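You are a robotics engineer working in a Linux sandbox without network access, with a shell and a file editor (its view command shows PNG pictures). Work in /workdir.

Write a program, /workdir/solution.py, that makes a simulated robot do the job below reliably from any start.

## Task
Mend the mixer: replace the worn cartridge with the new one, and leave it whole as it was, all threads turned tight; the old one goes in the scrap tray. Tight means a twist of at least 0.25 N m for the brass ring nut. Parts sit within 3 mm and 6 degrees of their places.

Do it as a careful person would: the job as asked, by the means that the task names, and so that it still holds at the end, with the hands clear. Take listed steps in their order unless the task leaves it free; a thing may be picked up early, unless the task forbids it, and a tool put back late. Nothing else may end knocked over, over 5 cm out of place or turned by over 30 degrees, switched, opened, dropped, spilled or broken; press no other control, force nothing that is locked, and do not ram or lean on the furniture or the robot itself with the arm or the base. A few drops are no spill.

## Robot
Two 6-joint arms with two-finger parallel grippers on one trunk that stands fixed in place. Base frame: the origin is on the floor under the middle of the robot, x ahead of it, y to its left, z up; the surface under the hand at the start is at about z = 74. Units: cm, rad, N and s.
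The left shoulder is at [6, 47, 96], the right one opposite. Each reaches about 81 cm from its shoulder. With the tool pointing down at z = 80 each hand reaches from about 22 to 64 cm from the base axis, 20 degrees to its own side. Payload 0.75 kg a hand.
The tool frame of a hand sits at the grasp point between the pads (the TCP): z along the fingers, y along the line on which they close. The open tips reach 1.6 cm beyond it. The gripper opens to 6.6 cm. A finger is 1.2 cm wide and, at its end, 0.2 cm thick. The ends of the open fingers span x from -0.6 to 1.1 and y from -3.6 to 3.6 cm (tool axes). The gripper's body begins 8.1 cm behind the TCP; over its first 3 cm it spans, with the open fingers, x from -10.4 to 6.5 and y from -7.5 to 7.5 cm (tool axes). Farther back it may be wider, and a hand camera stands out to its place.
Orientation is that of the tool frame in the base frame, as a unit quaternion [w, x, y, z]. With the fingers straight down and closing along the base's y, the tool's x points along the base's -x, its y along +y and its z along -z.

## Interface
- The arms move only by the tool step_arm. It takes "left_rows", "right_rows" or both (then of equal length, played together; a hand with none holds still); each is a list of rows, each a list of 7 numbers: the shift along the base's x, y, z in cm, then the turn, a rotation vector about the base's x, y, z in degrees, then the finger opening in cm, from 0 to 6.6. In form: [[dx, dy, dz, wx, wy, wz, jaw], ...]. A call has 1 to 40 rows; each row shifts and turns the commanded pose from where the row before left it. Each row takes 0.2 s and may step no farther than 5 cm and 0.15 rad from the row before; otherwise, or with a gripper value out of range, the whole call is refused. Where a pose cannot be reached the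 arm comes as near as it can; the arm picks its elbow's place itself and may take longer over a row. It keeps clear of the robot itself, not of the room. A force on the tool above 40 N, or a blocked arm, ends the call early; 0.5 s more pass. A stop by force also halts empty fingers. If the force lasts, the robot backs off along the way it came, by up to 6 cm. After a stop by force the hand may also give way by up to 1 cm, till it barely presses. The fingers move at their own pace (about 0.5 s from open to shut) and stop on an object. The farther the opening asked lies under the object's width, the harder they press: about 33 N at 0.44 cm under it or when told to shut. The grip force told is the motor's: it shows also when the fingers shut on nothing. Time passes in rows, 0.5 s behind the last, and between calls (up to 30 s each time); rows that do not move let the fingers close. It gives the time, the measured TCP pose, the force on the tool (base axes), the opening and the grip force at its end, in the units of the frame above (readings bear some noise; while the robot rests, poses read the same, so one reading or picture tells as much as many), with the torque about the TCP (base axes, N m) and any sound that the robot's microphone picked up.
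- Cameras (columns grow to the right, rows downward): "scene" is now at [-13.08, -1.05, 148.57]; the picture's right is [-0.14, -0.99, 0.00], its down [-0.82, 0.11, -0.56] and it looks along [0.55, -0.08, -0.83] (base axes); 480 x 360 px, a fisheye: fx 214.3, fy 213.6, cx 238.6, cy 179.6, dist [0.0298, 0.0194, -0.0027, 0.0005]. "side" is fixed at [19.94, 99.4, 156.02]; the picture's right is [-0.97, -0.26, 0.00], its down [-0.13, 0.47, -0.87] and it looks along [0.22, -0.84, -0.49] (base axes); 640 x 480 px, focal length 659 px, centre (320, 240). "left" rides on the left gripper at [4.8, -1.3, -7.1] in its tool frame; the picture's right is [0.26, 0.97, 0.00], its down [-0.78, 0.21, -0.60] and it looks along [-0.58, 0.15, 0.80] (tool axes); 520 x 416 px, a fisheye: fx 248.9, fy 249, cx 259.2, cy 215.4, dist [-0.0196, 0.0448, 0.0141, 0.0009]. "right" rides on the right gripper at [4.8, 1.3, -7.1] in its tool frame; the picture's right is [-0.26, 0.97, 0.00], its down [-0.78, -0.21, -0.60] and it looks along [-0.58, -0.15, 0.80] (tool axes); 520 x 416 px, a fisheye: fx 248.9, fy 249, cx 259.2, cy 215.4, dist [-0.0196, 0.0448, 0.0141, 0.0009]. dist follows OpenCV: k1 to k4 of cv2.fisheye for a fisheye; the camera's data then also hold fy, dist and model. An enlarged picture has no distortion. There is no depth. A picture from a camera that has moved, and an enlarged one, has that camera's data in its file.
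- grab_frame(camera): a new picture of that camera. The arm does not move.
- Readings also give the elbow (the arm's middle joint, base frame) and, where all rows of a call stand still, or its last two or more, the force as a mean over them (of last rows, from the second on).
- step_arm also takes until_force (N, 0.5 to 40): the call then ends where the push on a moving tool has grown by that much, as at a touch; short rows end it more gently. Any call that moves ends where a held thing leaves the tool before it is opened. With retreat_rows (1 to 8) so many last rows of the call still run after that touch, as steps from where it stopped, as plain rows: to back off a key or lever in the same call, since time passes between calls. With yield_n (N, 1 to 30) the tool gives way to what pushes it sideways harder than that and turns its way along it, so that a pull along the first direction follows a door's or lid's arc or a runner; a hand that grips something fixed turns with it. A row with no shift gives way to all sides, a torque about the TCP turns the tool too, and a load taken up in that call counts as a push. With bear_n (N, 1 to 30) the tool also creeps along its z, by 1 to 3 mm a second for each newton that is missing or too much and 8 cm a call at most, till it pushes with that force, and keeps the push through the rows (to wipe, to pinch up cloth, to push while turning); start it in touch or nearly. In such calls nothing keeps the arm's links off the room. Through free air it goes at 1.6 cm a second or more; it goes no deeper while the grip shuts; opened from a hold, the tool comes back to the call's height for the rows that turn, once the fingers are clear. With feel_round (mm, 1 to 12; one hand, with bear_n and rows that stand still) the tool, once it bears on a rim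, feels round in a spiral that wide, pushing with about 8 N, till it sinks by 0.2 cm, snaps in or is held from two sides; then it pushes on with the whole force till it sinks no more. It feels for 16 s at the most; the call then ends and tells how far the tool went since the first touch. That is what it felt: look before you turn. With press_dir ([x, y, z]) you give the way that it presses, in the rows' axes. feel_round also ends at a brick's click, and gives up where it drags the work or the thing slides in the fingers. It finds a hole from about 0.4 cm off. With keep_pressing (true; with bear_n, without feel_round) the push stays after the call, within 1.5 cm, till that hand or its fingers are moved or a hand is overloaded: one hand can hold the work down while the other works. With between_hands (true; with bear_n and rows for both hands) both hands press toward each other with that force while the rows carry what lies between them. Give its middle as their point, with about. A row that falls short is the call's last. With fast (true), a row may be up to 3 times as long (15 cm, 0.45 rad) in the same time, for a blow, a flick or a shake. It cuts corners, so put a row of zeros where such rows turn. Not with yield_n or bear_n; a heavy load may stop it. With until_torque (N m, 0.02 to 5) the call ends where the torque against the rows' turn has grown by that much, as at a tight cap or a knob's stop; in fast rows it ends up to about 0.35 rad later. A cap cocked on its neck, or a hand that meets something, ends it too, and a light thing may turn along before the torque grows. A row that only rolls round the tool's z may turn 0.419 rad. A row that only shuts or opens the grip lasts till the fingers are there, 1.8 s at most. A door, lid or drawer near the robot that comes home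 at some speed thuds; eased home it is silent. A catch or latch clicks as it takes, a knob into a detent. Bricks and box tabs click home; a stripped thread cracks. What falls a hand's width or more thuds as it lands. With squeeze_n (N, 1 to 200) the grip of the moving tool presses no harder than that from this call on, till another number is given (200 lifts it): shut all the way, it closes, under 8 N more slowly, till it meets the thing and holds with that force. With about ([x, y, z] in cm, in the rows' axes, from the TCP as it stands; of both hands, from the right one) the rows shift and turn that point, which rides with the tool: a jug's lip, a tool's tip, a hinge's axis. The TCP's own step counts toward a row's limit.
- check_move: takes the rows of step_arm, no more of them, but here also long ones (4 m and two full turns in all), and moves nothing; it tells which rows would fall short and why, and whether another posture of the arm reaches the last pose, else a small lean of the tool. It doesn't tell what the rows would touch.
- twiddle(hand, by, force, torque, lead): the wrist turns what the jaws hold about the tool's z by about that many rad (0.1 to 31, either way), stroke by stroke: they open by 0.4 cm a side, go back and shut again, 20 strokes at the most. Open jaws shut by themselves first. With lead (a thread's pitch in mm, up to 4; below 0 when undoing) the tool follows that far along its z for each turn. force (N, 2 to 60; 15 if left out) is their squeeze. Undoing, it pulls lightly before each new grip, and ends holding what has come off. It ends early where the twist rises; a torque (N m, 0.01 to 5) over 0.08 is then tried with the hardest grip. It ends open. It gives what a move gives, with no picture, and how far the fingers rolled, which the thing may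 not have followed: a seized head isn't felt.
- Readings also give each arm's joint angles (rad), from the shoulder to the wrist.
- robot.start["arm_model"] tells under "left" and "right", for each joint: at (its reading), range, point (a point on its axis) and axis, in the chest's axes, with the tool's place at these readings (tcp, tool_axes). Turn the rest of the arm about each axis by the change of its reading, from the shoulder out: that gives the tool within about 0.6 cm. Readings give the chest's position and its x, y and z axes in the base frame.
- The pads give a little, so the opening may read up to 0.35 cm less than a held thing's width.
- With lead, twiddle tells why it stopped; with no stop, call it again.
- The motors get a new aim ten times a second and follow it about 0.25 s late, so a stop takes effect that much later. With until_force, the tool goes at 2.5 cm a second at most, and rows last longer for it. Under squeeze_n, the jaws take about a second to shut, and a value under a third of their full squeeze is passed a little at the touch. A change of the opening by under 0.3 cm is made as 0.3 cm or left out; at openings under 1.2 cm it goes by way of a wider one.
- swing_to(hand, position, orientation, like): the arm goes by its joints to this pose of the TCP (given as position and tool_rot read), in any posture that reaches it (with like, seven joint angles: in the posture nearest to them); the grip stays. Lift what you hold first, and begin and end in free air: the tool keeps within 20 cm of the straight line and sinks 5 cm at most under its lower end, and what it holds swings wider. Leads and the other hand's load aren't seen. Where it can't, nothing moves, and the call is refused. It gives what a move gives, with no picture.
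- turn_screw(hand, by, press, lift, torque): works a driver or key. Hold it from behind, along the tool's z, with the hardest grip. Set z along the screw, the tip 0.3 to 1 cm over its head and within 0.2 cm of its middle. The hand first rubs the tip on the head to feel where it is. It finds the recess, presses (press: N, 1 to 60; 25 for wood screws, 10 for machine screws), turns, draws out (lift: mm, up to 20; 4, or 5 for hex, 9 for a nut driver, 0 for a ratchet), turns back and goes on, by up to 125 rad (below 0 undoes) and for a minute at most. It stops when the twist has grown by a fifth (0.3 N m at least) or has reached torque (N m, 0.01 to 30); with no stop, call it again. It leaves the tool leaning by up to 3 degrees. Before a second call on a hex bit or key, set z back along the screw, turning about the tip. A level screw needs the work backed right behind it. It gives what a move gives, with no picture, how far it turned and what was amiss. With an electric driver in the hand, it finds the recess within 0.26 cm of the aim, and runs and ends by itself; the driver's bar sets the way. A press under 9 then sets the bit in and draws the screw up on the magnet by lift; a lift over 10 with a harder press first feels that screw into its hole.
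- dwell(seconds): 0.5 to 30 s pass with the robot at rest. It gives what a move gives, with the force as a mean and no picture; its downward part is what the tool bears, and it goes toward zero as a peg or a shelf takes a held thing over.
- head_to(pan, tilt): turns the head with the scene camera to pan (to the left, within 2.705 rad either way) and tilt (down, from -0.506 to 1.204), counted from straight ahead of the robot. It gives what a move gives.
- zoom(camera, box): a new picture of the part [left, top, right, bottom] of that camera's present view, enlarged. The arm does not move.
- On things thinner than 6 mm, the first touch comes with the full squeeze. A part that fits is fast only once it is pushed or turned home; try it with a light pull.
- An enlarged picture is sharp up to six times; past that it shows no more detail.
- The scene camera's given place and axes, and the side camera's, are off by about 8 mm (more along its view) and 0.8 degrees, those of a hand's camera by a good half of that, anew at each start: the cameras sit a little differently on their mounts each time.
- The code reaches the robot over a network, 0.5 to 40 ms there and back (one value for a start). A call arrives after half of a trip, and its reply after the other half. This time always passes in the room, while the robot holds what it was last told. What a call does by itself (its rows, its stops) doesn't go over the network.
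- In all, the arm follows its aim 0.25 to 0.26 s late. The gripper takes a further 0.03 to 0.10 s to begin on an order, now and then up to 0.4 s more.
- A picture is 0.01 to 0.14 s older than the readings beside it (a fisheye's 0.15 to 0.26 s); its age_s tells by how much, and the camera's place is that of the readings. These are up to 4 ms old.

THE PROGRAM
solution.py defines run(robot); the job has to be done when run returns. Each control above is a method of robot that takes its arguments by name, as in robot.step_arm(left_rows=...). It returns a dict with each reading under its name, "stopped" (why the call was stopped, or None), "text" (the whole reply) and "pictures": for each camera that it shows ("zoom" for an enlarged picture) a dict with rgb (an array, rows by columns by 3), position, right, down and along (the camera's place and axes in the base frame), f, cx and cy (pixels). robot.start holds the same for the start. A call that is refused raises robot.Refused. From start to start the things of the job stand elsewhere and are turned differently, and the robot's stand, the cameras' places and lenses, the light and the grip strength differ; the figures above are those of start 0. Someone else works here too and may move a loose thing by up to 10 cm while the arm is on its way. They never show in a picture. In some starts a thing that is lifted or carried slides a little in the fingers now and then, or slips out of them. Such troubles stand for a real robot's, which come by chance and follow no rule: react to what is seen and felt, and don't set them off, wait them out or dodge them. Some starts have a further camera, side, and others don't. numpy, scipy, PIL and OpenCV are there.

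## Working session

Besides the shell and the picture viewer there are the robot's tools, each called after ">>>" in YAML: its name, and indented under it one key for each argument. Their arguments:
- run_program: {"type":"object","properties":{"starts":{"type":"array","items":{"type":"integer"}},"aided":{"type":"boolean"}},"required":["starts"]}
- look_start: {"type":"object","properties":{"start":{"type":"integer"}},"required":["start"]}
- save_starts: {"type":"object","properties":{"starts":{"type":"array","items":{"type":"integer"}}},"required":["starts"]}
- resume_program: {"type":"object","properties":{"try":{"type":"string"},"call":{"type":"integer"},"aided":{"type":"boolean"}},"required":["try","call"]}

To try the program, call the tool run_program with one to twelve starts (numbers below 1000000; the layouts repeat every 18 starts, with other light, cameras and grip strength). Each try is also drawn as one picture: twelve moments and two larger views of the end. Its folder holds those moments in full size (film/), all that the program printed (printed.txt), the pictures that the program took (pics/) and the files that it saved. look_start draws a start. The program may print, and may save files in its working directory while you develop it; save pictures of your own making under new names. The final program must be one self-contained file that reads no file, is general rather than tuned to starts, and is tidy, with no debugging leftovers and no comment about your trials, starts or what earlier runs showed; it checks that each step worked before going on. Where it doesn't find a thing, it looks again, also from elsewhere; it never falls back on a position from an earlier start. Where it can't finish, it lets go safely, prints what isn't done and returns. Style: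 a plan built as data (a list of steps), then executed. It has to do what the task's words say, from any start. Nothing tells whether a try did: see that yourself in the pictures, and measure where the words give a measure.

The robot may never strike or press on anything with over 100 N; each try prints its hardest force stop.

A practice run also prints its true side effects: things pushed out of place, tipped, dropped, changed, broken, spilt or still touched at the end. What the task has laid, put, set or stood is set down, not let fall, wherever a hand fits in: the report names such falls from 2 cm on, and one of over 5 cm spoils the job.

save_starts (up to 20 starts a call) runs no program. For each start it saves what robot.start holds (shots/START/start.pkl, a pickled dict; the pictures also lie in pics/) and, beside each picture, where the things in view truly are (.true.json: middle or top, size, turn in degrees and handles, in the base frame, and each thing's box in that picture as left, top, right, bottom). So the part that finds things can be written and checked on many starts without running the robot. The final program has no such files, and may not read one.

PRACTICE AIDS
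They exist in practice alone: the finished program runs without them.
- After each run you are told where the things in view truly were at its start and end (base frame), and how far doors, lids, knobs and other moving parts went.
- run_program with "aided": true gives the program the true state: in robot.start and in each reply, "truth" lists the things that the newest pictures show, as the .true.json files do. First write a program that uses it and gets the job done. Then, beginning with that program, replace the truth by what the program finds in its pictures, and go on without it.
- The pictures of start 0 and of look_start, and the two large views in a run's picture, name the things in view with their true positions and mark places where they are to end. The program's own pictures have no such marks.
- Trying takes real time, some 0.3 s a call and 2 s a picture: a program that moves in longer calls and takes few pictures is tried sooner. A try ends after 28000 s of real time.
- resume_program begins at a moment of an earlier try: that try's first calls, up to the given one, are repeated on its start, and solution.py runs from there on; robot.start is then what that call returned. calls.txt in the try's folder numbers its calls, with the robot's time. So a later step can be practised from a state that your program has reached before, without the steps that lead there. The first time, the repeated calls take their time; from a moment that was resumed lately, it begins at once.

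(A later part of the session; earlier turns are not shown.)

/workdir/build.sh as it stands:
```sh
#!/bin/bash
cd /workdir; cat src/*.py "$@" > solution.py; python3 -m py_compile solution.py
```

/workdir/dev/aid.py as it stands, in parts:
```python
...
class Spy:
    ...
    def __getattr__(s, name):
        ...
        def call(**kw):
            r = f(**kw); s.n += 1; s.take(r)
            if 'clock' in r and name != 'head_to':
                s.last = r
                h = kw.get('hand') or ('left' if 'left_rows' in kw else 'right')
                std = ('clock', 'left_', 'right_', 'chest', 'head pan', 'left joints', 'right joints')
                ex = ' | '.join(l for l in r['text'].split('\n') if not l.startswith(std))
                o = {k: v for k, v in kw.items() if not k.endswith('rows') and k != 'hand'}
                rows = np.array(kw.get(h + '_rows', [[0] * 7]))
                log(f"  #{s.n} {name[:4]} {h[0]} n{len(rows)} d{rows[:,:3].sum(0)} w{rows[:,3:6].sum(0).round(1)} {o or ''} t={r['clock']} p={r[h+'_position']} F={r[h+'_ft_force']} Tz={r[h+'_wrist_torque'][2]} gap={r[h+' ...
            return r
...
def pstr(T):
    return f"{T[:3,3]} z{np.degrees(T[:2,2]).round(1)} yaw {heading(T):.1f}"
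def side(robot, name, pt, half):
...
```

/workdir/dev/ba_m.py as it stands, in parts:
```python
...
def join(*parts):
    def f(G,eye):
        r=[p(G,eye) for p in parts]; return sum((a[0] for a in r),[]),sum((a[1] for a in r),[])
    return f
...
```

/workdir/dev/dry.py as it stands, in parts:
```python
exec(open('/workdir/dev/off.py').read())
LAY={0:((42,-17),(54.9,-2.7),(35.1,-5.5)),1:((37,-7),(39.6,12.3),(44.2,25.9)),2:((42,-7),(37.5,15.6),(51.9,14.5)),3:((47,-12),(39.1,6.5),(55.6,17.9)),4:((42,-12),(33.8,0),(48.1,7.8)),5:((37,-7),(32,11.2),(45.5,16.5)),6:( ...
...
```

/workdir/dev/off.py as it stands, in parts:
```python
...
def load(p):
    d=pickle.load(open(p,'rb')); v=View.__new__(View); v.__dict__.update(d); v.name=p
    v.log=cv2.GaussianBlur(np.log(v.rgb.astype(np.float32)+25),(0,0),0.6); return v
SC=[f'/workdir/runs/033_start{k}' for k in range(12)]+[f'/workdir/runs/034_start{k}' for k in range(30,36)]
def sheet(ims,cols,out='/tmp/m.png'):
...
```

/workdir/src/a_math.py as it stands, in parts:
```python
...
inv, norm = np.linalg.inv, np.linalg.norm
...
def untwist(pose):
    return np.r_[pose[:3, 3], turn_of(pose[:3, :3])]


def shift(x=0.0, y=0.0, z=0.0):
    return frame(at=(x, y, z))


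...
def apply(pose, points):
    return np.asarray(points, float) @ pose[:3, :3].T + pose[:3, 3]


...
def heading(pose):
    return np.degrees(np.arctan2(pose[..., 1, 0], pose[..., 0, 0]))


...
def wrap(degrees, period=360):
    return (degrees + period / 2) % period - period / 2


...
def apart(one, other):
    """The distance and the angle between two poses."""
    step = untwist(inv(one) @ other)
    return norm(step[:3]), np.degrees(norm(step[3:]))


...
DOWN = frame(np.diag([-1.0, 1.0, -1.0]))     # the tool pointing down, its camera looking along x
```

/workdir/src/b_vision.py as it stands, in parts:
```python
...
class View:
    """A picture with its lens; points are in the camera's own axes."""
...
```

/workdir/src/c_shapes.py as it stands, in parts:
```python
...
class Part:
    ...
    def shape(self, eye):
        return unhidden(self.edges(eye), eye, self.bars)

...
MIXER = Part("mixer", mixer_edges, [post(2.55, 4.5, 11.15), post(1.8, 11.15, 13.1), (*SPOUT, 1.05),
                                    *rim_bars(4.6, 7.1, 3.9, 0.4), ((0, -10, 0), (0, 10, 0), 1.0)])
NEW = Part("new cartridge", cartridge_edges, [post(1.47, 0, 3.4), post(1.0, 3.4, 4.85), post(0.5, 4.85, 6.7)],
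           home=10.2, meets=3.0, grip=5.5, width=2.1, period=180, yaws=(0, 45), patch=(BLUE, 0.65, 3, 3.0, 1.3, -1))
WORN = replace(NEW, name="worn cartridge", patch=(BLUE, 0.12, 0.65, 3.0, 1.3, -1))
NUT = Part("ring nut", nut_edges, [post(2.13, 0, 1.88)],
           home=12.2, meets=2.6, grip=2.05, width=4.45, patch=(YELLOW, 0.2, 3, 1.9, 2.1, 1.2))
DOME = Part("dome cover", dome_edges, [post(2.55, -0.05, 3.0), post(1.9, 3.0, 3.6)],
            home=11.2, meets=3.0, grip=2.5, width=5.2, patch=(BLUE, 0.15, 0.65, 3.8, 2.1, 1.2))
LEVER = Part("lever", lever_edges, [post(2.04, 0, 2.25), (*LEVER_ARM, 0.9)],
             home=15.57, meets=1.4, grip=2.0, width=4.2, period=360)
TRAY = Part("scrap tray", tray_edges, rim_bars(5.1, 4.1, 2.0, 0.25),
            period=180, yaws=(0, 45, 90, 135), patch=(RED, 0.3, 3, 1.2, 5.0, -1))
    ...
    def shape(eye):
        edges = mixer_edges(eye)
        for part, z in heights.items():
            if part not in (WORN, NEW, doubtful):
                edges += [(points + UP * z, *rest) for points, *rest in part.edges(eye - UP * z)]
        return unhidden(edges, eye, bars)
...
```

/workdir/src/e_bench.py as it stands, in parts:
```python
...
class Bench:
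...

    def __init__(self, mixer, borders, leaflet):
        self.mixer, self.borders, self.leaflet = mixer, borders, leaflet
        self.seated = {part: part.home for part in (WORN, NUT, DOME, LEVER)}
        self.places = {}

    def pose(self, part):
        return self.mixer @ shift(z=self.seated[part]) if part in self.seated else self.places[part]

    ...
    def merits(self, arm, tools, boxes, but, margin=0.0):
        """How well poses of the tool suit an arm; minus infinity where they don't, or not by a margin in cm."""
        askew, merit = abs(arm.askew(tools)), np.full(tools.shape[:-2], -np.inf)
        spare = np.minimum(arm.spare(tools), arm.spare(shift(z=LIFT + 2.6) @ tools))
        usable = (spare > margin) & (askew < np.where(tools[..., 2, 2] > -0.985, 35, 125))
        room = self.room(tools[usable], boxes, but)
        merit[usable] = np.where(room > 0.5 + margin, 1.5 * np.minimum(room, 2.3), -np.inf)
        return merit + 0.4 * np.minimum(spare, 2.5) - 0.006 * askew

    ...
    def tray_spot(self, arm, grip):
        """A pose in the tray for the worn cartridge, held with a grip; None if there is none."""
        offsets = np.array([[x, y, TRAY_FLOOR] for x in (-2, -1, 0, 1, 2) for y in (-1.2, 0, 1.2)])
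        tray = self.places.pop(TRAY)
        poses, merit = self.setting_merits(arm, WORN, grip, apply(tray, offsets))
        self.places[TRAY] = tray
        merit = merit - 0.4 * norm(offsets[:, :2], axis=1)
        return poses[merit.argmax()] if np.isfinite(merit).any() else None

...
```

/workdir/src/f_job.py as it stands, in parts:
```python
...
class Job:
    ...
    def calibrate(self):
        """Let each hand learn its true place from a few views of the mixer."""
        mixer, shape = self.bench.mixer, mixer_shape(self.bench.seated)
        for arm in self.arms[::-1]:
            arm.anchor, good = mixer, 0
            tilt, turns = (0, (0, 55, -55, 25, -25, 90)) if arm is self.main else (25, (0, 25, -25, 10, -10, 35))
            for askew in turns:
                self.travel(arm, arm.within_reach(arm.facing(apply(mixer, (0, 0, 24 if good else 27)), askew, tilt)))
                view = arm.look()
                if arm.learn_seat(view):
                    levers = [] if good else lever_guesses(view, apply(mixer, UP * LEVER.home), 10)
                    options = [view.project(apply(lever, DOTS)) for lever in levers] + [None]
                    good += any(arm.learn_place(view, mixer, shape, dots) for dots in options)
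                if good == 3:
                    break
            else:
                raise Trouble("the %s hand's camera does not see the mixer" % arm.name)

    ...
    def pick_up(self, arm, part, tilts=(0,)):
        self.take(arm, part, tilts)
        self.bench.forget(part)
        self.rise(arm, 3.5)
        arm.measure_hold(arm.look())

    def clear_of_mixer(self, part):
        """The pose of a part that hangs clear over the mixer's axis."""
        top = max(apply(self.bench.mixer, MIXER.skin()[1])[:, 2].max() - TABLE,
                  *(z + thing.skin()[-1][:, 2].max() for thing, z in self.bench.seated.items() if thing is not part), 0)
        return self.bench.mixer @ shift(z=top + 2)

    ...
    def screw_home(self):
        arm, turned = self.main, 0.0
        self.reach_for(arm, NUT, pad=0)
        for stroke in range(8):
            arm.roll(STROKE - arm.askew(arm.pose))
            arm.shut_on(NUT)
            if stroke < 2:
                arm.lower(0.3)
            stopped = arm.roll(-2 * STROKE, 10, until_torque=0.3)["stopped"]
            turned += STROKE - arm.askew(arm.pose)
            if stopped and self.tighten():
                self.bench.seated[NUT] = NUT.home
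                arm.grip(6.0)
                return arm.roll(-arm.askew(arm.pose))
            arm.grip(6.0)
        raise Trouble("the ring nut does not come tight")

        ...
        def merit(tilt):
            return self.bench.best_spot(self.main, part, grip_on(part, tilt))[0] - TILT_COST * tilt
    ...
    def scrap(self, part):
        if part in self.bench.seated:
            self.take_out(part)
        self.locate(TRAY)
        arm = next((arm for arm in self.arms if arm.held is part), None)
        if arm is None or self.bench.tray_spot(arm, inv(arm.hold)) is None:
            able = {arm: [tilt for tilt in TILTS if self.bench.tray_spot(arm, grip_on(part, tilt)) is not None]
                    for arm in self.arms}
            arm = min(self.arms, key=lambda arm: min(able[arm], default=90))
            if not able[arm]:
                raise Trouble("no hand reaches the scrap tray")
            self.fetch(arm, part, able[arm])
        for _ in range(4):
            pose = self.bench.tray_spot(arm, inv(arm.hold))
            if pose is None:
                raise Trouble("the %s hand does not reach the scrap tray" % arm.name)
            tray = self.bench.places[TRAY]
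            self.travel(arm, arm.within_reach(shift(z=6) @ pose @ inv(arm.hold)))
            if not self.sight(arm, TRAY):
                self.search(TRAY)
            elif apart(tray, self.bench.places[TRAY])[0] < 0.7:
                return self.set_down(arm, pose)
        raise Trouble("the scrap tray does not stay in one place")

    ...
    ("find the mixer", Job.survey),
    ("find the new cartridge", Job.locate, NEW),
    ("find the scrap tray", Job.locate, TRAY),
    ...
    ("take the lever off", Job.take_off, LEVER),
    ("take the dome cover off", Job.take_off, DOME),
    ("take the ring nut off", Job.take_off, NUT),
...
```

```bash
cd /workdir && df -h /workdir | tail -1 && python3 - <<'E'
p='src/e_bench.py'; s=open(p).read()
old=s[s.index("        usable = (spare > margin)"):s.index("        merit[usable] =")]
new='''        tilted = tools[..., 2, 2].max() > -0.985
        usable = (spare > margin) & (askew < (35 if tilted else 125))
        room = np.min([self.room(shift(z=up) @ tools[usable], boxes, but) for up in ((0, 2.5, 5) if tilted else [0])], axis=0)
'''
s=s.replace(old,new); open(p,'w').write(s)
E
cat > dev/wrap.py <<'E'


import pickle, sys, io, time, traceback
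from PIL import Image
np.set_printoptions(precision=2, suppress=True, linewidth=200)
LOG = open('log.txt', 'w'); DEPTH = [0]; SPY = [None]
RESUME = None
def log(*a): print(' ' * DEPTH[0] + ' '.join(str(x) for x in a), file=LOG, flush=True)
PARTS = {p.name: p for p in (MIXER, NEW, WORN, NUT, DOME, LEVER, TRAY)}
TRUE = {'new cartridge': 'new cartridge', 'worn cartridge': 'worn cartridge', 'ring nut': 'brass ring nut', 'dome cover': 'dome cover', 'lever': 'mixer lever', 'scrap tray': 'scrap tray'}
class Spy:
    def __init__(s, robot):
        s.r = robot; s.start = robot.start; s.Refused = robot.Refused; s.truth = {}; s.n = 0; s.take(robot.start); s.clock = 0
    def take(s, r):
        for t in r.get('truth') or []:
            if 'centre' in t: s.truth[t['name']] = dict(t, n=s.n)
    def __getattr__(s, name):
        f = getattr(s.r, name)
        def call(**kw):
            r = f(**kw); s.n += 1; s.take(r); s.clock = r.get('clock', s.clock)
            if 'clock' in r and name != 'head_to':
                h = kw.get('hand') or ('left' if 'left_rows' in kw else 'right')
                std = ('clock', 'left_', 'right_', 'chest', 'head pan', 'left joints', 'right joints')
                ex = ' | '.join(l for l in r['text'].split('\n') if not l.startswith(std))
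                o = {k: v for k, v in kw.items() if not k.endswith('rows') and k != 'hand'}
                rows = np.array(kw.get(h + '_rows', [[0] * 7]))
                if name == 'dwell':
                    log(f"#{s.n} dwel gap={r['right_finger_gap']},{r['left_finger_gap']} {ex[:300] if 'heard' in ex else ''}")
                else:
                    log(f"#{s.n} {h[0]} n{len(rows)} d{rows[:,:3].sum(0)} w{rows[:,3:6].sum(0).round(1)} {o or ''} t={r['clock']} p={r[h+'_position']} F={r[h+'_ft_force']} Tz={r[h+'_wrist_torque'][2]} gap={r[h+'_finger_gap']} gf={r[h+'_gripper_force']} {ex[:300]}")
            return r
        return call
def truth(part):
    t = SPY[0].truth.get(TRUE.get(part.name))
    return '' if t is None else f"<true#{t['n']} {t['centre']} foot {t['foot_top_z'][0]} yaw {wrap(t['yaw'] + 90):.1f} tilt {t['tilt']}>"
def pstr(T): return f"{T[:3,3]} z{np.degrees(T[:2,2]).round(1)} yaw {heading(T):.1f}"
def show(a):
    if isinstance(a, (Part, Arm)): return a.name
    if isinstance(a, np.ndarray): return pstr(a) if a.shape == (4, 4) else str(a)
    if isinstance(a, (View, Fit, Head)) or callable(a): return type(a).__name__
    if isinstance(a, float): return f'{a:.2f}'
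    return str(a)[:60]
def traced(cls, name, after=None, quiet=False):
    f = getattr(cls, name)
    def g(s, *a, **k):
        if not quiet: log('>', name, getattr(s, 'name', ''), *[show(x) for x in a], *[f'{p}={show(x)}' for p, x in k.items()], f'@{SPY[0].n}')
        DEPTH[0] += 1
        try:
            r = f(s, *a, **k)
            if after: after(s, r, *a, **k)
            return r
        except Trouble as e:
            if not getattr(e, 'told', 0): log('!!', e); e.told = 1
            raise
        finally: DEPTH[0] -= 1
    g.__name__ = name; setattr(cls, name, g)
VIEWS = []
def draw(view):
    im = view.rgb.copy(); im[view.hidden] = im[view.hidden] * 0.8 + np.array([0, 0, 40])
    for f in view.fits:
        if f.count:
            for u, g in zip(f.pixels, f.matches): cv2.circle(im, tuple(int(a) for a in np.round(u * 16)), 14, (int(255 * (1 - g)), int(255 * g), 0), -1, cv2.LINE_AA, 4)
    return im
def flush():
    for v in VIEWS:
        Image.fromarray(draw(v)).save(f'v{v.n}.jpg', quality=88)
        d = {k: x for k, x in v.__dict__.items() if k not in ('log', 'fits', 'rgb', 'hidden', 'rim')}
        d['png'] = {k: cv2.imencode('.png', getattr(v, k).astype(np.uint8))[1] for k in ('rgb', 'hidden', 'rim')}
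        pickle.dump(d, open(f'v{v.n}.pkl', 'wb'))
    VIEWS.clear()
_init = View.__init__
def init(s, picture):
    _init(s, picture); s.fits = []; s.asked = []; s.n = SPY[0].n; s.truth = dict(SPY[0].truth)
    if s.n: VIEWS.append(s)
View.__init__ = init
_fit = fit
def fit(view, guess, cov, shape):
    f = _fit(view, guess, cov, shape); view.fits.append(f); who = getattr(getattr(shape, '__self__', None), 'name', None) or shape.__qualname__.split('.')[0]
    view.asked.append((who, guess, cov, f.pose))
    d = untwist(inv(guess) @ f.pose); log(f'fit v{view.n} {who} n{f.count} sc{f.score:.0f} sh{f.share:.2f} d{d[:3]} {np.degrees(d[3:]).round(1)}'); return f
def a_sight(s, r, camera, part, *a): log('= sight', part.name, r and pstr(s.bench.places[part]), truth(part))
def a_hold(s, r, *a):
    log('= hold', s.held.name, pstr(inv(s.hold) ), 'at', pstr(s.pose @ s.hold), truth(s.held))
def a_settle(s, r, pose, tip=0.0, **k): log('= miss', ((s.pose - pose) @ [0, 0, tip, 1])[:3], f'{apart(s.pose, pose)[1]:.2f}')
def a_place(s, r, *a): log('= place', r, 'err', np.degrees(s.errors[:6]).round(1), s.errors[6:9], 'tool', pstr(s.pose @ DOWN))
def a_lower(s, r, *a): log(f'= z {s.pose[2,3]:.2f} strain {s.strain:.2f}', *([pstr(s.pose @ s.hold)] if s.held else []))
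def a_survey(s, r): log('= mixer', pstr(s.bench.mixer), truth(DOME), [f'{-apply(inv(b), s.bench.mixer[:3,3])[0]:.1f}/{heading(b):.0f}' for b in s.bench.borders])
AFTER = {'sight': a_sight, 'survey': a_survey}
for n, f in list(vars(Job).items()):
    if callable(f) and n not in ('__init__', 'park', 'clear_of_mixer', 'locate'): traced(Job, n, AFTER.get(n))
traced(Arm, 'measure_hold', a_hold, True); traced(Arm, 'settle', a_settle); traced(Arm, 'learn_place', a_place, True); traced(Arm, 'lower', a_lower, True)
PLAN = [(n, getattr(Job, f.__name__), *a) for n, f, *a in PLAN]
class P(pickle.Pickler):
    def persistent_id(s, o):
        return 'robot' if isinstance(o, Spy) else o.name if isinstance(o, Part) else 'Job' if o is Job else None
def state(job):
    d = lambda o, skip=(): {k: v for k, v in o.__dict__.items() if k not in skip}
    return dict(arms=[d(a, ('reply', 'wide')) for a in job.arms], bench=job.bench and d(job.bench), job=d(job, ('arms', 'bench', 'head', 'main')), n=SPY[0].n,
                wide=job.head and d(job.head.wide, ('fits',)))
_attempt = attempt
def attempt(job, name, step, *things):
    flush(); k = [p[0] for p in PLAN].index(name); log(f'==== {k} {name} @{SPY[0].n} t={SPY[0].clock}')
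    P(open(f'ck{SPY[0].n}.pkl', 'wb')).dump(dict(state(job), step=k))
    return _attempt(job, name, step, *things)
def restored(path):
    class U(pickle.Unpickler):
        def persistent_load(s, i): return SPY[0] if i == 'robot' else PARTS[i]
    d = U(open(path, 'rb')).load()
    def make(cls, dd): o = cls.__new__(cls); o.__dict__.update(dd); return o
    job = make(Job, d['job']); job.arms = [make(Arm, dict(a, stirred=True)) for a in d['arms']]; job.main = job.arms[0]; job.bench = make(Bench, d['bench'])
    job.head = make(Head, dict(robot=SPY[0], wide=make(View, dict(d['wide'], fits=[])))); SPY[0].n = d['n']
    return job, d['step']
_run = run
def run(robot):
    global Job, PLAN
    SPY[0] = Spy(robot)
    try:
        if RESUME:
            job, k = restored(RESUME[0])
            for step in PLAN[k:RESUME[1]]:
                if not attempt(job, *step): print('FAILED', step[0]); break
        else: _run(SPY[0])
    except Exception:
        log(traceback.format_exc()); print(traceback.format_exc()[-600:])
    finally:
        log(f'==== end @{SPY[0].n} t={SPY[0].clock}'); flush()
E
python3 - <<'E'
s=open('/workdir/dev/off.py').read()
s=s.replace("v=View.__new__(View); v.__dict__.update(d); v.name=p\n","v=View.__new__(View); v.__dict__.update(d); v.name=p\n    for k,b in d.get('png',{}).items(): a=cv2.imdecode(b,-1); setattr(v,k,a if k=='rgb' else a>0)\n")
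open('/workdir/dev/off.py','w').write(s)
E
./build.sh dev/wrap.py
```

```text
/dev/vda        252G  2.8G   79G   4% /
```

>>> run_program:
  starts: [14]
  aided: true

```text
start 14: the program ran to its end; ended at 989 s after 609 calls; force stops 0; side effects: none; picture: runs/035_start14/film.png
truly, at the start (base frame, cm): new cartridge middle [35.8, -7.9, 77.4], turned 76.0 degrees; dome cover middle [42.0, -22.0, 87.2], turned -125.0 degrees; mixer lever middle [44.6, -23.8, 91.4], turned -125.0 degrees; scrap tray top [34.2, 3.1, 74.4], turned 106.0 degrees; dome nut middle [56.0, 47.0, 75.0], turned 90.0 degrees; ring burr middle [56.0, 54.5, 75.0], turned -90.0 degrees; burr shaft middle [55.5, 63.0, 79.8], turned -90.0 degrees
truly, at the end (base frame, cm): new cartridge middle [42.0, -21.9, 87.6], turned 55.0 degrees; dome cover middle [42.0, -22.0, 87.2], turned -134.0 degrees; mixer lever middle [44.7, -23.8, 91.4], turned -124.0 degrees; worn cartridge middle [33.7, 2.9, 77.8], turned 0.0 degrees; scrap tray top [34.2, 3.1, 74.4], turned 106.0 degrees; ring burr middle [56.0, 54.5, 75.0], turned -90.0 degrees
The mixer is mended.
```

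View /workdir/runs/035_start14/film.png

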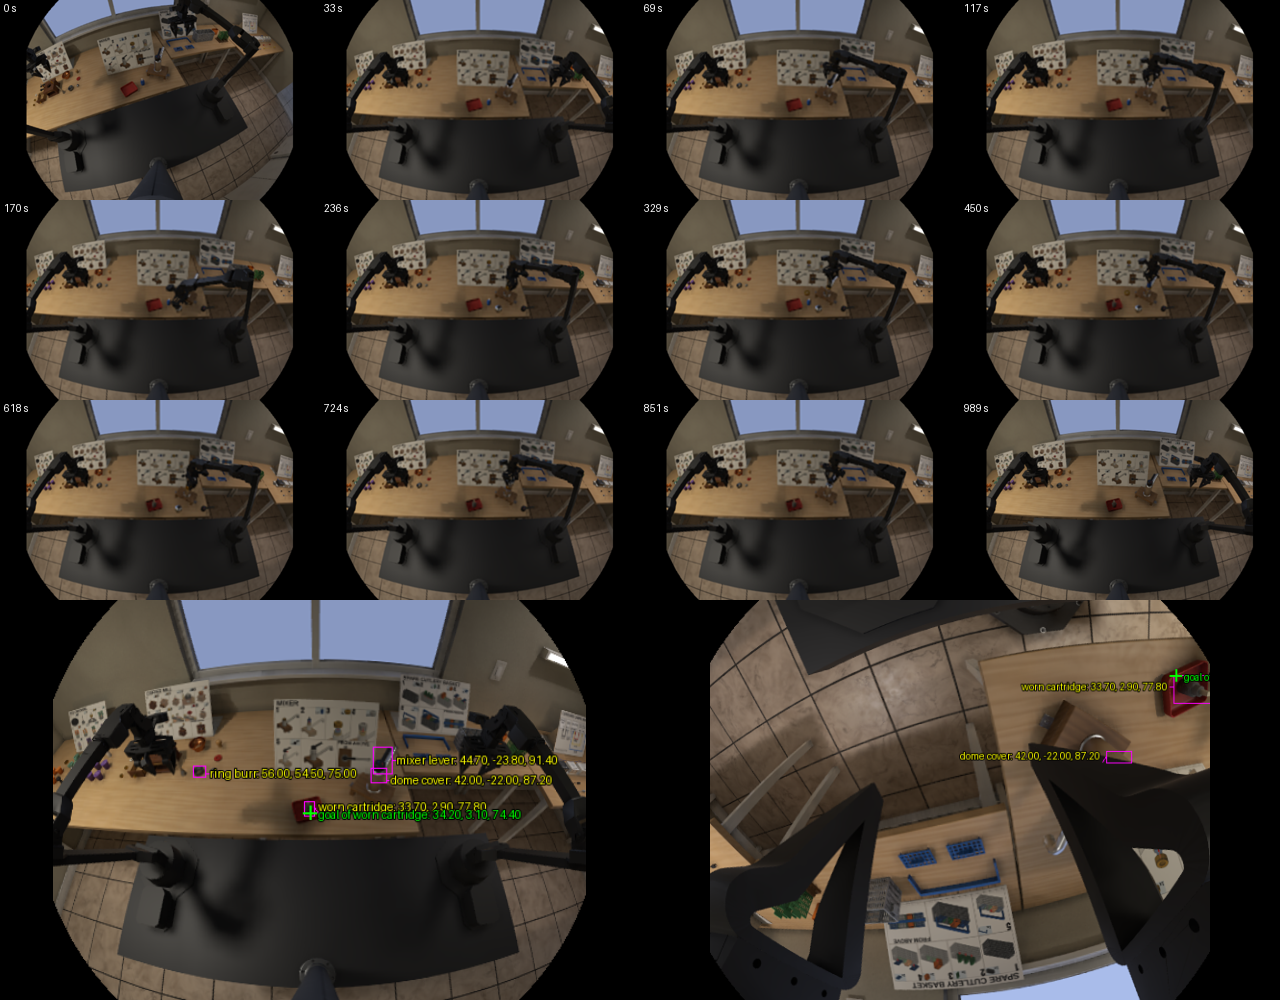

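```bash
cd /workdir && du -sh runs/035_start14 && grep -E '^ *(====|!!|= (sight|hold|mixer|miss)|fit)|heard' runs/035_start14/log.txt | sed -E 's/ +/ /g; s/\[ /[/g; s/ \]/]/g' | cut -c1-190 | head -150
```

```text
108M	runs/035_start14
==== 0 find the mixer @0 t=0
 fit v6 mixer_shape n374 sc246 sh0.66 d[0.45 -0.06 -0.54] [-0.5 0.3 -0.8]
 = mixer [42.84 -21.35 74.] z[0. 0.] yaw -34.5 <true#7 [42.0, -22.0, 87.2] foot 85.2 yaw -35.0 tilt 0> ['17.3/180', '16.7/-88', '11.3/-2']
==== 1 find the new cartridge @7 t=5.4
 fit v8 new cartridge n220 sc145 sh0.66 d[0.31 -0.13 -0.11] [-0.7 -0.2 -15.4]
 fit v8 new cartridge n232 sc135 sh0.59 d[0.13 -0.34 -0.16] [-0.4 0.7 27.8]
 fit v9 new cartridge n220 sc121 sh0.55 d[0.29 0.06 -0.47] [-0.1 0.6 1.1]
 = sight new cartridge [36.57 -7.36 74.] z[0. 0.] yaw -14.3 <true#9 [35.8, -7.9, 77.4] foot 74.0 yaw 166.0 tilt 0>
==== 2 find the scrap tray @9 t=5.4
 fit v10 scrap tray n64 sc27 sh0.45 d[-0.88 -0.93 -0.14] [0.2 0.2 16.7]
 fit v10 scrap tray n58 sc24 sh0.46 d[0.58 -0.95 0.18] [0.5 0.2 -28.2]
 fit v10 scrap tray n51 sc40 sh0.83 d[0.34 -0.08 -0.41] [2.7 -0.1 16.3]
 fit v10 scrap tray n51 sc38 sh0.84 d[0.19 -0.26 -0.38] [3. -0.4 -28.8]
 fit v11 scrap tray n72 sc57 sh0.80 d[0.2 0.45 0.71] [1.4 1. -0.4]
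 = sight scrap tray [34.99 3.59 74.] z[0. 0.] yaw 105.9 
==== 3 calibrate the hands @11 t=5.4
 fit v14 finger_shape n80 sc56 sh0.70 d[-0.36 -0.08 -0.07] [0. -0.2 0.1]
 fit v14 mixer_shape n388 sc161 sh0.42 d[1.39 -0.07 -0.8] [1.5 -0.5 0.]
 fit v17 finger_shape n80 sc51 sh0.64 d[-0.01 0. -0.] [0.1 -0.1 0.1]
 fit v17 mixer_shape n266 sc114 sh0.43 d[-0.07 0.2 -0.02] [0.3 -0.1 -0.4]
 fit v20 finger_shape n80 sc66 sh0.83 d[-0.01 -0. -0.01] [0.1 -0.1 0.1]
 fit v20 mixer_shape n360 sc154 sh0.43 d[0. -0.23 0.14] [-0.3 -0.1 -0.2]
 fit v24 finger_shape n80 sc75 sh0.95 d[0.22 -0.28 -0.17] [0.1 -0. -0.1]
 fit v24 mixer_shape n366 sc220 sh0.60 d[0.14 0.36 -0.06] [1.2 -0.4 -0.6]
 fit v27 finger_shape n80 sc71 sh0.89 d[-0. -0. -0.] [-0. -0. -0.]
 fit v27 mixer_shape n365 sc235 sh0.65 d[-0.16 0.02 0.05] [0.1 0.2 0.1]
 fit v30 finger_shape n80 sc75 sh0.94 d[0. 0. 0.] [-0. 0. -0.]
 fit v30 mixer_shape n342 sc204 sh0.60 d[0.18 -0.16 0.04] [-0.2 0.1 -0.]
==== 4 take the lever off @30 t=48.7
 fit v33 mixer_shape n360 sc207 sh0.58 d[-0. -0.06 -0.01] [0. 0.2 0.2]
 = miss [-0.01 0.07 -0.09] 0.31
 fit v39 mixer_shape n356 sc209 sh0.59 d[-0.02 0.03 0.01] [0. 0.2 0.1]
 = miss [0.03 -0.04 -0.01] 0.20
 fit v46 mixer_shape n354 sc219 sh0.62 d[-0.01 -0.02 -0.] [0. 0.1 0.]
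 #49 r n11 d[0.09 0.09 4.71] w[1. -1.5 0.2] t=81.6 p=[41.96, -22.54, 94.6] F=[-0.2, 0.9, -8.8] Tz=0.02 gap=4.07 gf=27.9 heard: pop
 fit v54 lever n110 sc78 sh0.71 d[-0.02 0.09 0.03] [0.1 -0. -0.8]
 fit v55 lever n115 sc87 sh0.76 d[-0. 0.02 0.03] [0.3 -0. 0.9]
 = hold lever [0.37 0. 1.93] z[-0.3 -0.1] yaw 179.9 at [42.65 -21.43 92.78] z[0.2 -0.2] yaw -34.6 <true#55 [44.4, -24.0, 94.6] foot 92.7 yaw -35.0 tilt 0>
 fit v59 lever n110 sc79 sh0.72 d[-0. -0.01 -0.03] [-0.1 0. -0.]
 fit v60 lever n115 sc88 sh0.77 d[0.01 0.01 0.01] [0. 0. -0.]
 = hold lever [0.36 0. 1.95] z[-0.3 -0.1] yaw 180.0 at [31.63 -32.85 77.34] z[0.1 0.4] yaw -90.2 <true#60 [30.9, -37.0, 79.2] foot 77.2 yaw -91.0 tilt 1>
 = miss [-0.14 -0.13 -0.07] 0.23
 fit v69 lever n146 sc108 sh0.74 d[0.03 0.01 0.01] [0.1 0.3 0.1]
 fit v70 lever n146 sc108 sh0.74 d[0.01 0. 0.04] [-0.1 -0.1 -0.2]
 = sight lever [30.85 -33.29 74.] z[0. 0.] yaw -90.1 <true#70 [30.3, -37.3, 75.9] foot 74.0 yaw -91.0 tilt 0>
==== 5 take the dome cover off @70 t=107.7
 fit v74 mixer_shape n241 sc146 sh0.60 d[-0.07 0.14 -0.02] [0.1 -0. 0.]
 = miss [0.03 0.01 0.] 0.17
 fit v82 mixer_shape n230 sc136 sh0.59 d[0.03 -0. 0.03] [-0. -0. 0.]
 #85 r n19 d[0.05 0.09 8.99] w[0.9 -1.1 0.3] t=141.1 p=[41.98, -22.14, 95.07] F=[0.0, 1.4, -7.5] Tz=-0.01 gap=5.08 gf=27.4 heard: pop
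 fit v89 dome cover n94 sc70 sh0.75 d[0.12 0.12 -0.16] [1.2 -0.5 0.]
 fit v90 dome cover n95 sc60 sh0.63 d[-0. 0. 0.04] [-0. -0.1 -0.]
 = hold dome cover [0.06 0.12 2.61] z[-0.5 -1.3] yaw -115.5 at [42.88 -21.45 92.51] z[-0.5 -0.2] yaw -34.8 <true#90 [42.0, -22.0, 94.5] foot 92.5 yaw -35.0 tilt 0>
 fit v94 dome cover n94 sc67 sh0.72 d[0.01 0. -0.03] [0. -0. -0.]
 fit v95 dome cover n95 sc57 sh0.60 d[-0.02 -0.01 0.01] [-0. 0. -0.]
 = hold dome cover [0.06 0.12 2.63] z[-0.5 -1.3] yaw -115.5 at [31.11 -13.95 77.05] z[0.2 0.3] yaw -14.8 <true#95 [30.1, -14.7, 79.0] foot 76.9 yaw -15.0 tilt 1>
 = miss [0.08 -0.08 -0.03] 0.32
 fit v108 dome cover n110 sc77 sh0.70 d[-0.02 -0.06 -0.05] [-0.2 0.2 -0.]
 fit v109 dome cover n110 sc66 sh0.60 d[-0.01 -0.01 0.1] [0. -0.3 -0.]
 = sight dome cover [31.31 -13.67 74.] z[0. 0.] yaw -0.0 <true#109 [30.3, -14.6, 76.0] foot 74.0 yaw -16.0 tilt 0>
==== 6 take the ring nut off @109 t=170.9
 fit v113 mixer_shape n304 sc171 sh0.56 d[-0.05 0. -0.04] [-0.1 0.1 -0.1]
 = miss [0.05 0.01 0.12] 0.08
 fit v122 mixer_shape n281 sc167 sh0.59 d[0.02 -0.01 0.03] [0. -0. 0.]
 fit v152 mixer_shape n313 sc184 sh0.59 d[0.01 0. -0.] [-0. 0. -0.]
 = miss [0.03 0.06 0.07] 0.25
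 fit v157 mixer_shape n302 sc183 sh0.61 d[-0. -0.03 -0.03] [-0. 0. -0.]
 fit v165 ring nut n126 sc93 sh0.74 d[0.08 0.05 -0.01] [0.6 0.2 -0.]
 fit v166 ring nut n130 sc86 sh0.66 d[0. -0. 0.02] [-0.2 -0.2 -0.]
 = hold ring nut [0.06 0.17 2.05] z[0.2 -0.6] yaw -115.6 at [42.9 -21.4 92.85] z[0.1 -0.3] yaw -34.8 <true#166 [42.1, -22.0, 93.8] foot 92.8 yaw 65.0 tilt 0>
 fit v172 ring nut n125 sc89 sh0.71 d[0.01 -0. -0.02] [0.2 0. -0.]
 fit v173 ring nut n130 sc90 sh0.69 d[-0.02 -0. 0.01] [-0.2 0. -0.]
 = hold ring nut [0.07 0.17 2.06] z[0.3 -0.5] yaw -115.6 at [46.57 -6.73 76.72] z[0.8 0.2] yaw 15.4 <true#173 [45.4, -7.3, 77.6] foot 76.6 yaw 115.0 tilt 1>
 = miss [0.04 -0.07 -0.15] 0.28
 fit v187 ring nut n156 sc98 sh0.63 d[0.08 -0.1 0.12] [-0.6 -0.3 -0.]
 fit v188 ring nut n156 sc111 sh0.71 d[-0.02 0.04 0.] [0.7 0.1 -0.]
 = sight ring nut [46.74 -6.49 74.] z[0. 0.] yaw -0.0 <true#188 [45.7, -7.1, 75.0] foot 74.0 yaw 115.0 tilt 0>
==== 7 put the worn cartridge in the scrap tray @188 t=305.0
 fit v191 mixer_shape n297 sc173 sh0.58 d[-0. -0.07 -0.06] [-0.1 -0. -0.]
 = miss [0.01 -0.05 0.08] 0.18
 fit v197 mixer_shape n257 sc160 sh0.62 d[-0.02 0.01 -0.02] [-0. 0.1 -0.]
 fit v205 worn cartridge n157 sc90 sh0.58 d[0.2 0.25 -0.1] [3.1 -1.2 0.2]
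 fit v206 worn cartridge n171 sc78 sh0.46 d[-0. 0. 0.1] [0.2 -0.3 1.3]
 = hold worn cartridge [0.15 0.31 5.49] z[-1.3 -3.2] yaw -117.5 at [42.9 -21.38 88.92] z[-2.7 -1.9] yaw -32.8 <true#206 [41.9, -22.1, 92.3] foot 88.8 yaw -33.0 tilt 3>
 fit v212 scrap tray n48 sc19 sh0.42 d[-0.25 -0.62 -0.13] [-0.1 0.1 16.3]
 fit v212 scrap tray n47 sc4 sh0.08 d[0.02 -0. 0.01] [0. -0. -0.]
 fit v212 scrap tray n51 sc37 sh0.79 d[-1.4 -0.74 -0.05] [0.6 0.1 16.4]
 fit v212 scrap tray n50 sc2 sh0.07 d[-0.01 -0.5 0.05] [0. -0. -19.9]
 fit v213 scrap tray n59 sc31 sh0.54 d[-0.03 -0.02 0.09] [-0. 0.2 -0.1]
 = sight scrap tray [35.09 4.01 74.] z[0. 0.] yaw 106.4 <true#213 [34.2, 3.1, 75.2] foot 74.0 yaw -164.0 tilt 0>
 fit v217 worn cartridge n156 sc81 sh0.52 d[0.04 -0.02 -0.03] [-0.3 -0.2 1.]
 fit v218 worn cartridge n171 sc74 sh0.43 d[-0.02 0.02 0.] [0.2 0. 2.7]
 = hold worn cartridge [0.17 0.29 5.52] z[-1.7 -3.] yaw -121.2 at [34.79 3.32 76.58] z[0.7 0.9] yaw 93.9 <true#218 [33.5, 2.6, 79.9] foot 76.5 yaw 94.0 tilt 1>
 = miss [0.1 0.15 0.09] 0.64
==== 8 put the new cartridge in @225 t=358.8
 fit v229 new cartridge n241 sc133 sh0.55 d[0.29 0.13 -0.11] [-0.4 0.1 -13.6]
 fit v229 new cartridge n238 sc119 sh0.51 d[0.32 -0.12 -0.11] [-0.2 0.2 29.2]
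 fit v230 new cartridge n240 sc96 sh0.40 d[-0.01 -0.01 0.12] [0.4 -0.2 0.2]
 = sight new cartridge [36.81 -7.04 74.] z[0. 0.] yaw -13.4 <true#230 [35.8, -7.9, 77.4] foot 74.0 yaw 166.0 tilt 0>
 = miss [0.01 -0.02 -0.11] 0.21
 fit v236 new cartridge n237 sc119 sh0.50 d[0.19 0.19 -0.11] [-0.3 0.2 -13.6]
 fit v236 new cartridge n232 sc107 sh0.47 d[0.27 0. -0.12] [0. 0.4 28.9]
 fit v237 new cartridge n237 sc92 sh0.39 d[-0.01 -0. 0.1] [0.3 -0.2 0.3]
 = sight new cartridge [36.78 -7.05 74.] z[0. 0.] yaw -13.3 <true#237 [35.8, -7.9, 77.4] foot 74.0 yaw 166.0 tilt 0>
 fit v245 new cartridge n160 sc100 sh0.63 d[0.08 -0.05 -0.04] [-0.2 0. -0.9]
 fit v246 new cartridge n174 sc85 sh0.49 d[-0. -0.01 0.07] [0.1 -0.3 0.3]
 = hold new cartridge [0.09 0.34 5.53] z[-0.2 0.2] yaw -105.9 at [36.8 -7.25 77.46] z[-0.4 0.1] yaw -14.2 <true#246 [35.7, -7.9, 80.9] foot 77.4 yaw 166.0 tilt 1>
 fit v251 mixer_shape n245 sc147 sh0.60 d[-0.08 -0.01 -0.01] [-0. 0.2 0.]
 fit v251 new cartridge n163 sc94 sh0.58 d[-0.03 -0.05 -0.17] [-0.7 0.6 -3.2]
 fit v252 new cartridge n176 sc87 sh0.50 d[-0.02 -0.01 0.07] [0.3 -0.2 0.3]
 = hold new cartridge [0.08 0.37 5.63] z[0.2 0.5] yaw -103.0 at [42.93 -21.27 89.16] z[0. -0.1] yaw -37.7 <true#252 [42.1, -21.8, 92.6] foot 89.2 yaw 142.0 tilt 0>
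 = miss [0.16 0.1 -0.08] 0.51
 fit v263 mixer_shape n235 sc150 sh0.64 d[-0. 0.01 0.03] [-0. 0. -0.]
 fit v263 new cartridge n171 sc113 sh0.67 d[-0. -0.06 -0.41] [-0.9 0.4 -1.7]
 fit v264 new cartridge n188 sc98 sh0.52 d[-0.01 -0.01 0.05] [0.4 -0.2 0.1]
 = hold new cartridge [0.06 0.37 5.99] z[0.4 1.1] yaw -101.4 at [42.88 -21.34 87.1] z[0.7 0.7] yaw -36.5 <true#264 [42.1, -21.9, 90.5] foot 87.1 yaw 143.0 tilt 1>
 = miss [0.03 -0.02 -0.05] 0.06
 fit v272 mixer_shape n231 sc153 sh0.66 d[-0.05 0.02 0.01] [0. 0. 0.]
 fit v272 new cartridge n170 sc111 sh0.65 d[0.01 0.01 -0.08] [-0.4 0.3 -0.3]
 fit v273 new cartridge n187 sc94 sh0.50 d[-0.01 0. 0.08] [0.5 -0.3 0.2]
 = hold new cartridge [0.07 0.36 5.99] z[0.4 1.] yaw -101.4 at [42.89 -21.45 87.48] z[0.1 0.] yaw -34.6 <true#273 [42.0, -22.0, 90.9] foot 87.5 yaw 145.0 tilt 0>
 = miss [-0.01 -0.02 0.04] 0.22
 fit v280 mixer_shape n227 sc143 sh0.63 d[0.01 -0.01 -0.01] [-0. -0. 0.]
 fit v280 new cartridge n170 sc110 sh0.65 d[0.01 -0. -0.08] [-0.4 0.2 -0.3]
 fit v281 new cartridge n189 sc95 sh0.50 d[0. -0.01 0.07] [0.4 -0.3 0.3]
 = hold new cartridge [0.06 0.37 6.] z[0.3 1.] yaw -101.5 at [42.8 -21.4 87.63] z[0.2 -0.1] yaw -34.5 <true#281 [41.9, -21.9, 91.1] foot 87.7 yaw 145.0 tilt 0>
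 fit v290 mixer_shape n293 sc177 sh0.60 d[0.02 0. 0.01] [0. -0. 0.]
 fit v290 new cartridge n238 sc133 sh0.56 d[0.01 0.01 0.02] [-0.5 -0.1 -0.1]
 fit v291 new cartridge n238 sc94 sh0.40 d[0.01 0.06 -0.02] [0.6 -0.1 0.4]
==== 9 screw the ring nut on @291 t=458.9
 fit v295 ring nut n154 sc94 sh0.61 d[0.07 -0.02 -0.01] [0.3 -0.5 -0.]
 fit v296 ring nut n154 sc110 sh0.72 d[-0.04 -0.02 0.05] [-0.4 0.4 0.]
 = sight ring nut [46.74 -6.53 74.] z[0. 0.] yaw -0.0 <true#296 [45.7, -7.1, 75.0] foot 74.0 yaw 115.0 tilt 0>
 = miss [-0.01 -0.04 -0.06] 0.08
 fit v303 ring nut n156 sc98 sh0.63 d[0.01 0.03 -0.01] [-0.2 -0. -0.]
 fit v304 ring nut n156 sc109 sh0.70 d[-0. 0.02 -0.01] [0.2 -0.2 -0.]
 = sight ring nut [46.74 -6.48 74.] z[0. 0.] yaw -0.0 <true#304 [45.7, -7.1, 75.0] foot 74.0 yaw 115.0 tilt 0>
 fit v312 ring nut n123 sc89 sh0.72 d[-0.02 -0.13 -0.] [0.2 0.3 -0.]
 fit v313 ring nut n132 sc88 sh0.67 d[0.01 -0.01 0.03] [-0.3 -0. 0.]
 = hold ring nut [0.04 0.19 2.04] z[0.2 0.] yaw -104.9 at [46.64 -6.84 77.02] z[0.8 0.6] yaw -0.1 <true#313 [45.5, -7.3, 78.0] foot 77.0 yaw 114.0 tilt 1>
 fit v318 mixer_shape n223 sc146 sh0.65 d[0. -0.07 -0.03] [-0.1 -0.1 -0.1]
 fit v318 ring nut n123 sc90 sh0.73 d[-0.02 -0.01 -0.02] [0.1 0.3 -0.]
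 fit v319 ring nut n132 sc88 sh0.66 d[0. -0. -0.] [-0. -0.3 -0.]
 = hold ring nut [0.06 0.2 2.06] z[0.2 -0.] yaw -104.9 at [43.08 -21.51 93.32] z[-1.1 -0.4] yaw -44.8 <true#319 [42.3, -22.1, 94.3] foot 93.2 yaw 70.0 tilt 1>
 = miss [-0.04 -0.01 -0.1] 0.38
 fit v324 mixer_shape n147 sc96 sh0.65 d[-0.01 0.04 0.02] [0.1 0. 0.]
 fit v324 ring nut n123 sc94 sh0.77 d[-0. -0. -0.] [-0.2 0.3 -0.]
 fit v325 ring nut n132 sc93 sh0.70 d[0.01 0.01 0.] [0.1 -0.3 0.]
 = hold ring nut [0.05 0.19 2.06] z[0.2 0.] yaw -104.9 at [42.79 -21.41 89.08] z[-0.3 0.] yaw -44.4 <true#325 [42.0, -22.0, 90.1] foot 89.0 yaw 70.0 tilt 0>
 = miss [0.08 -0.03 0.01] 0.22
```

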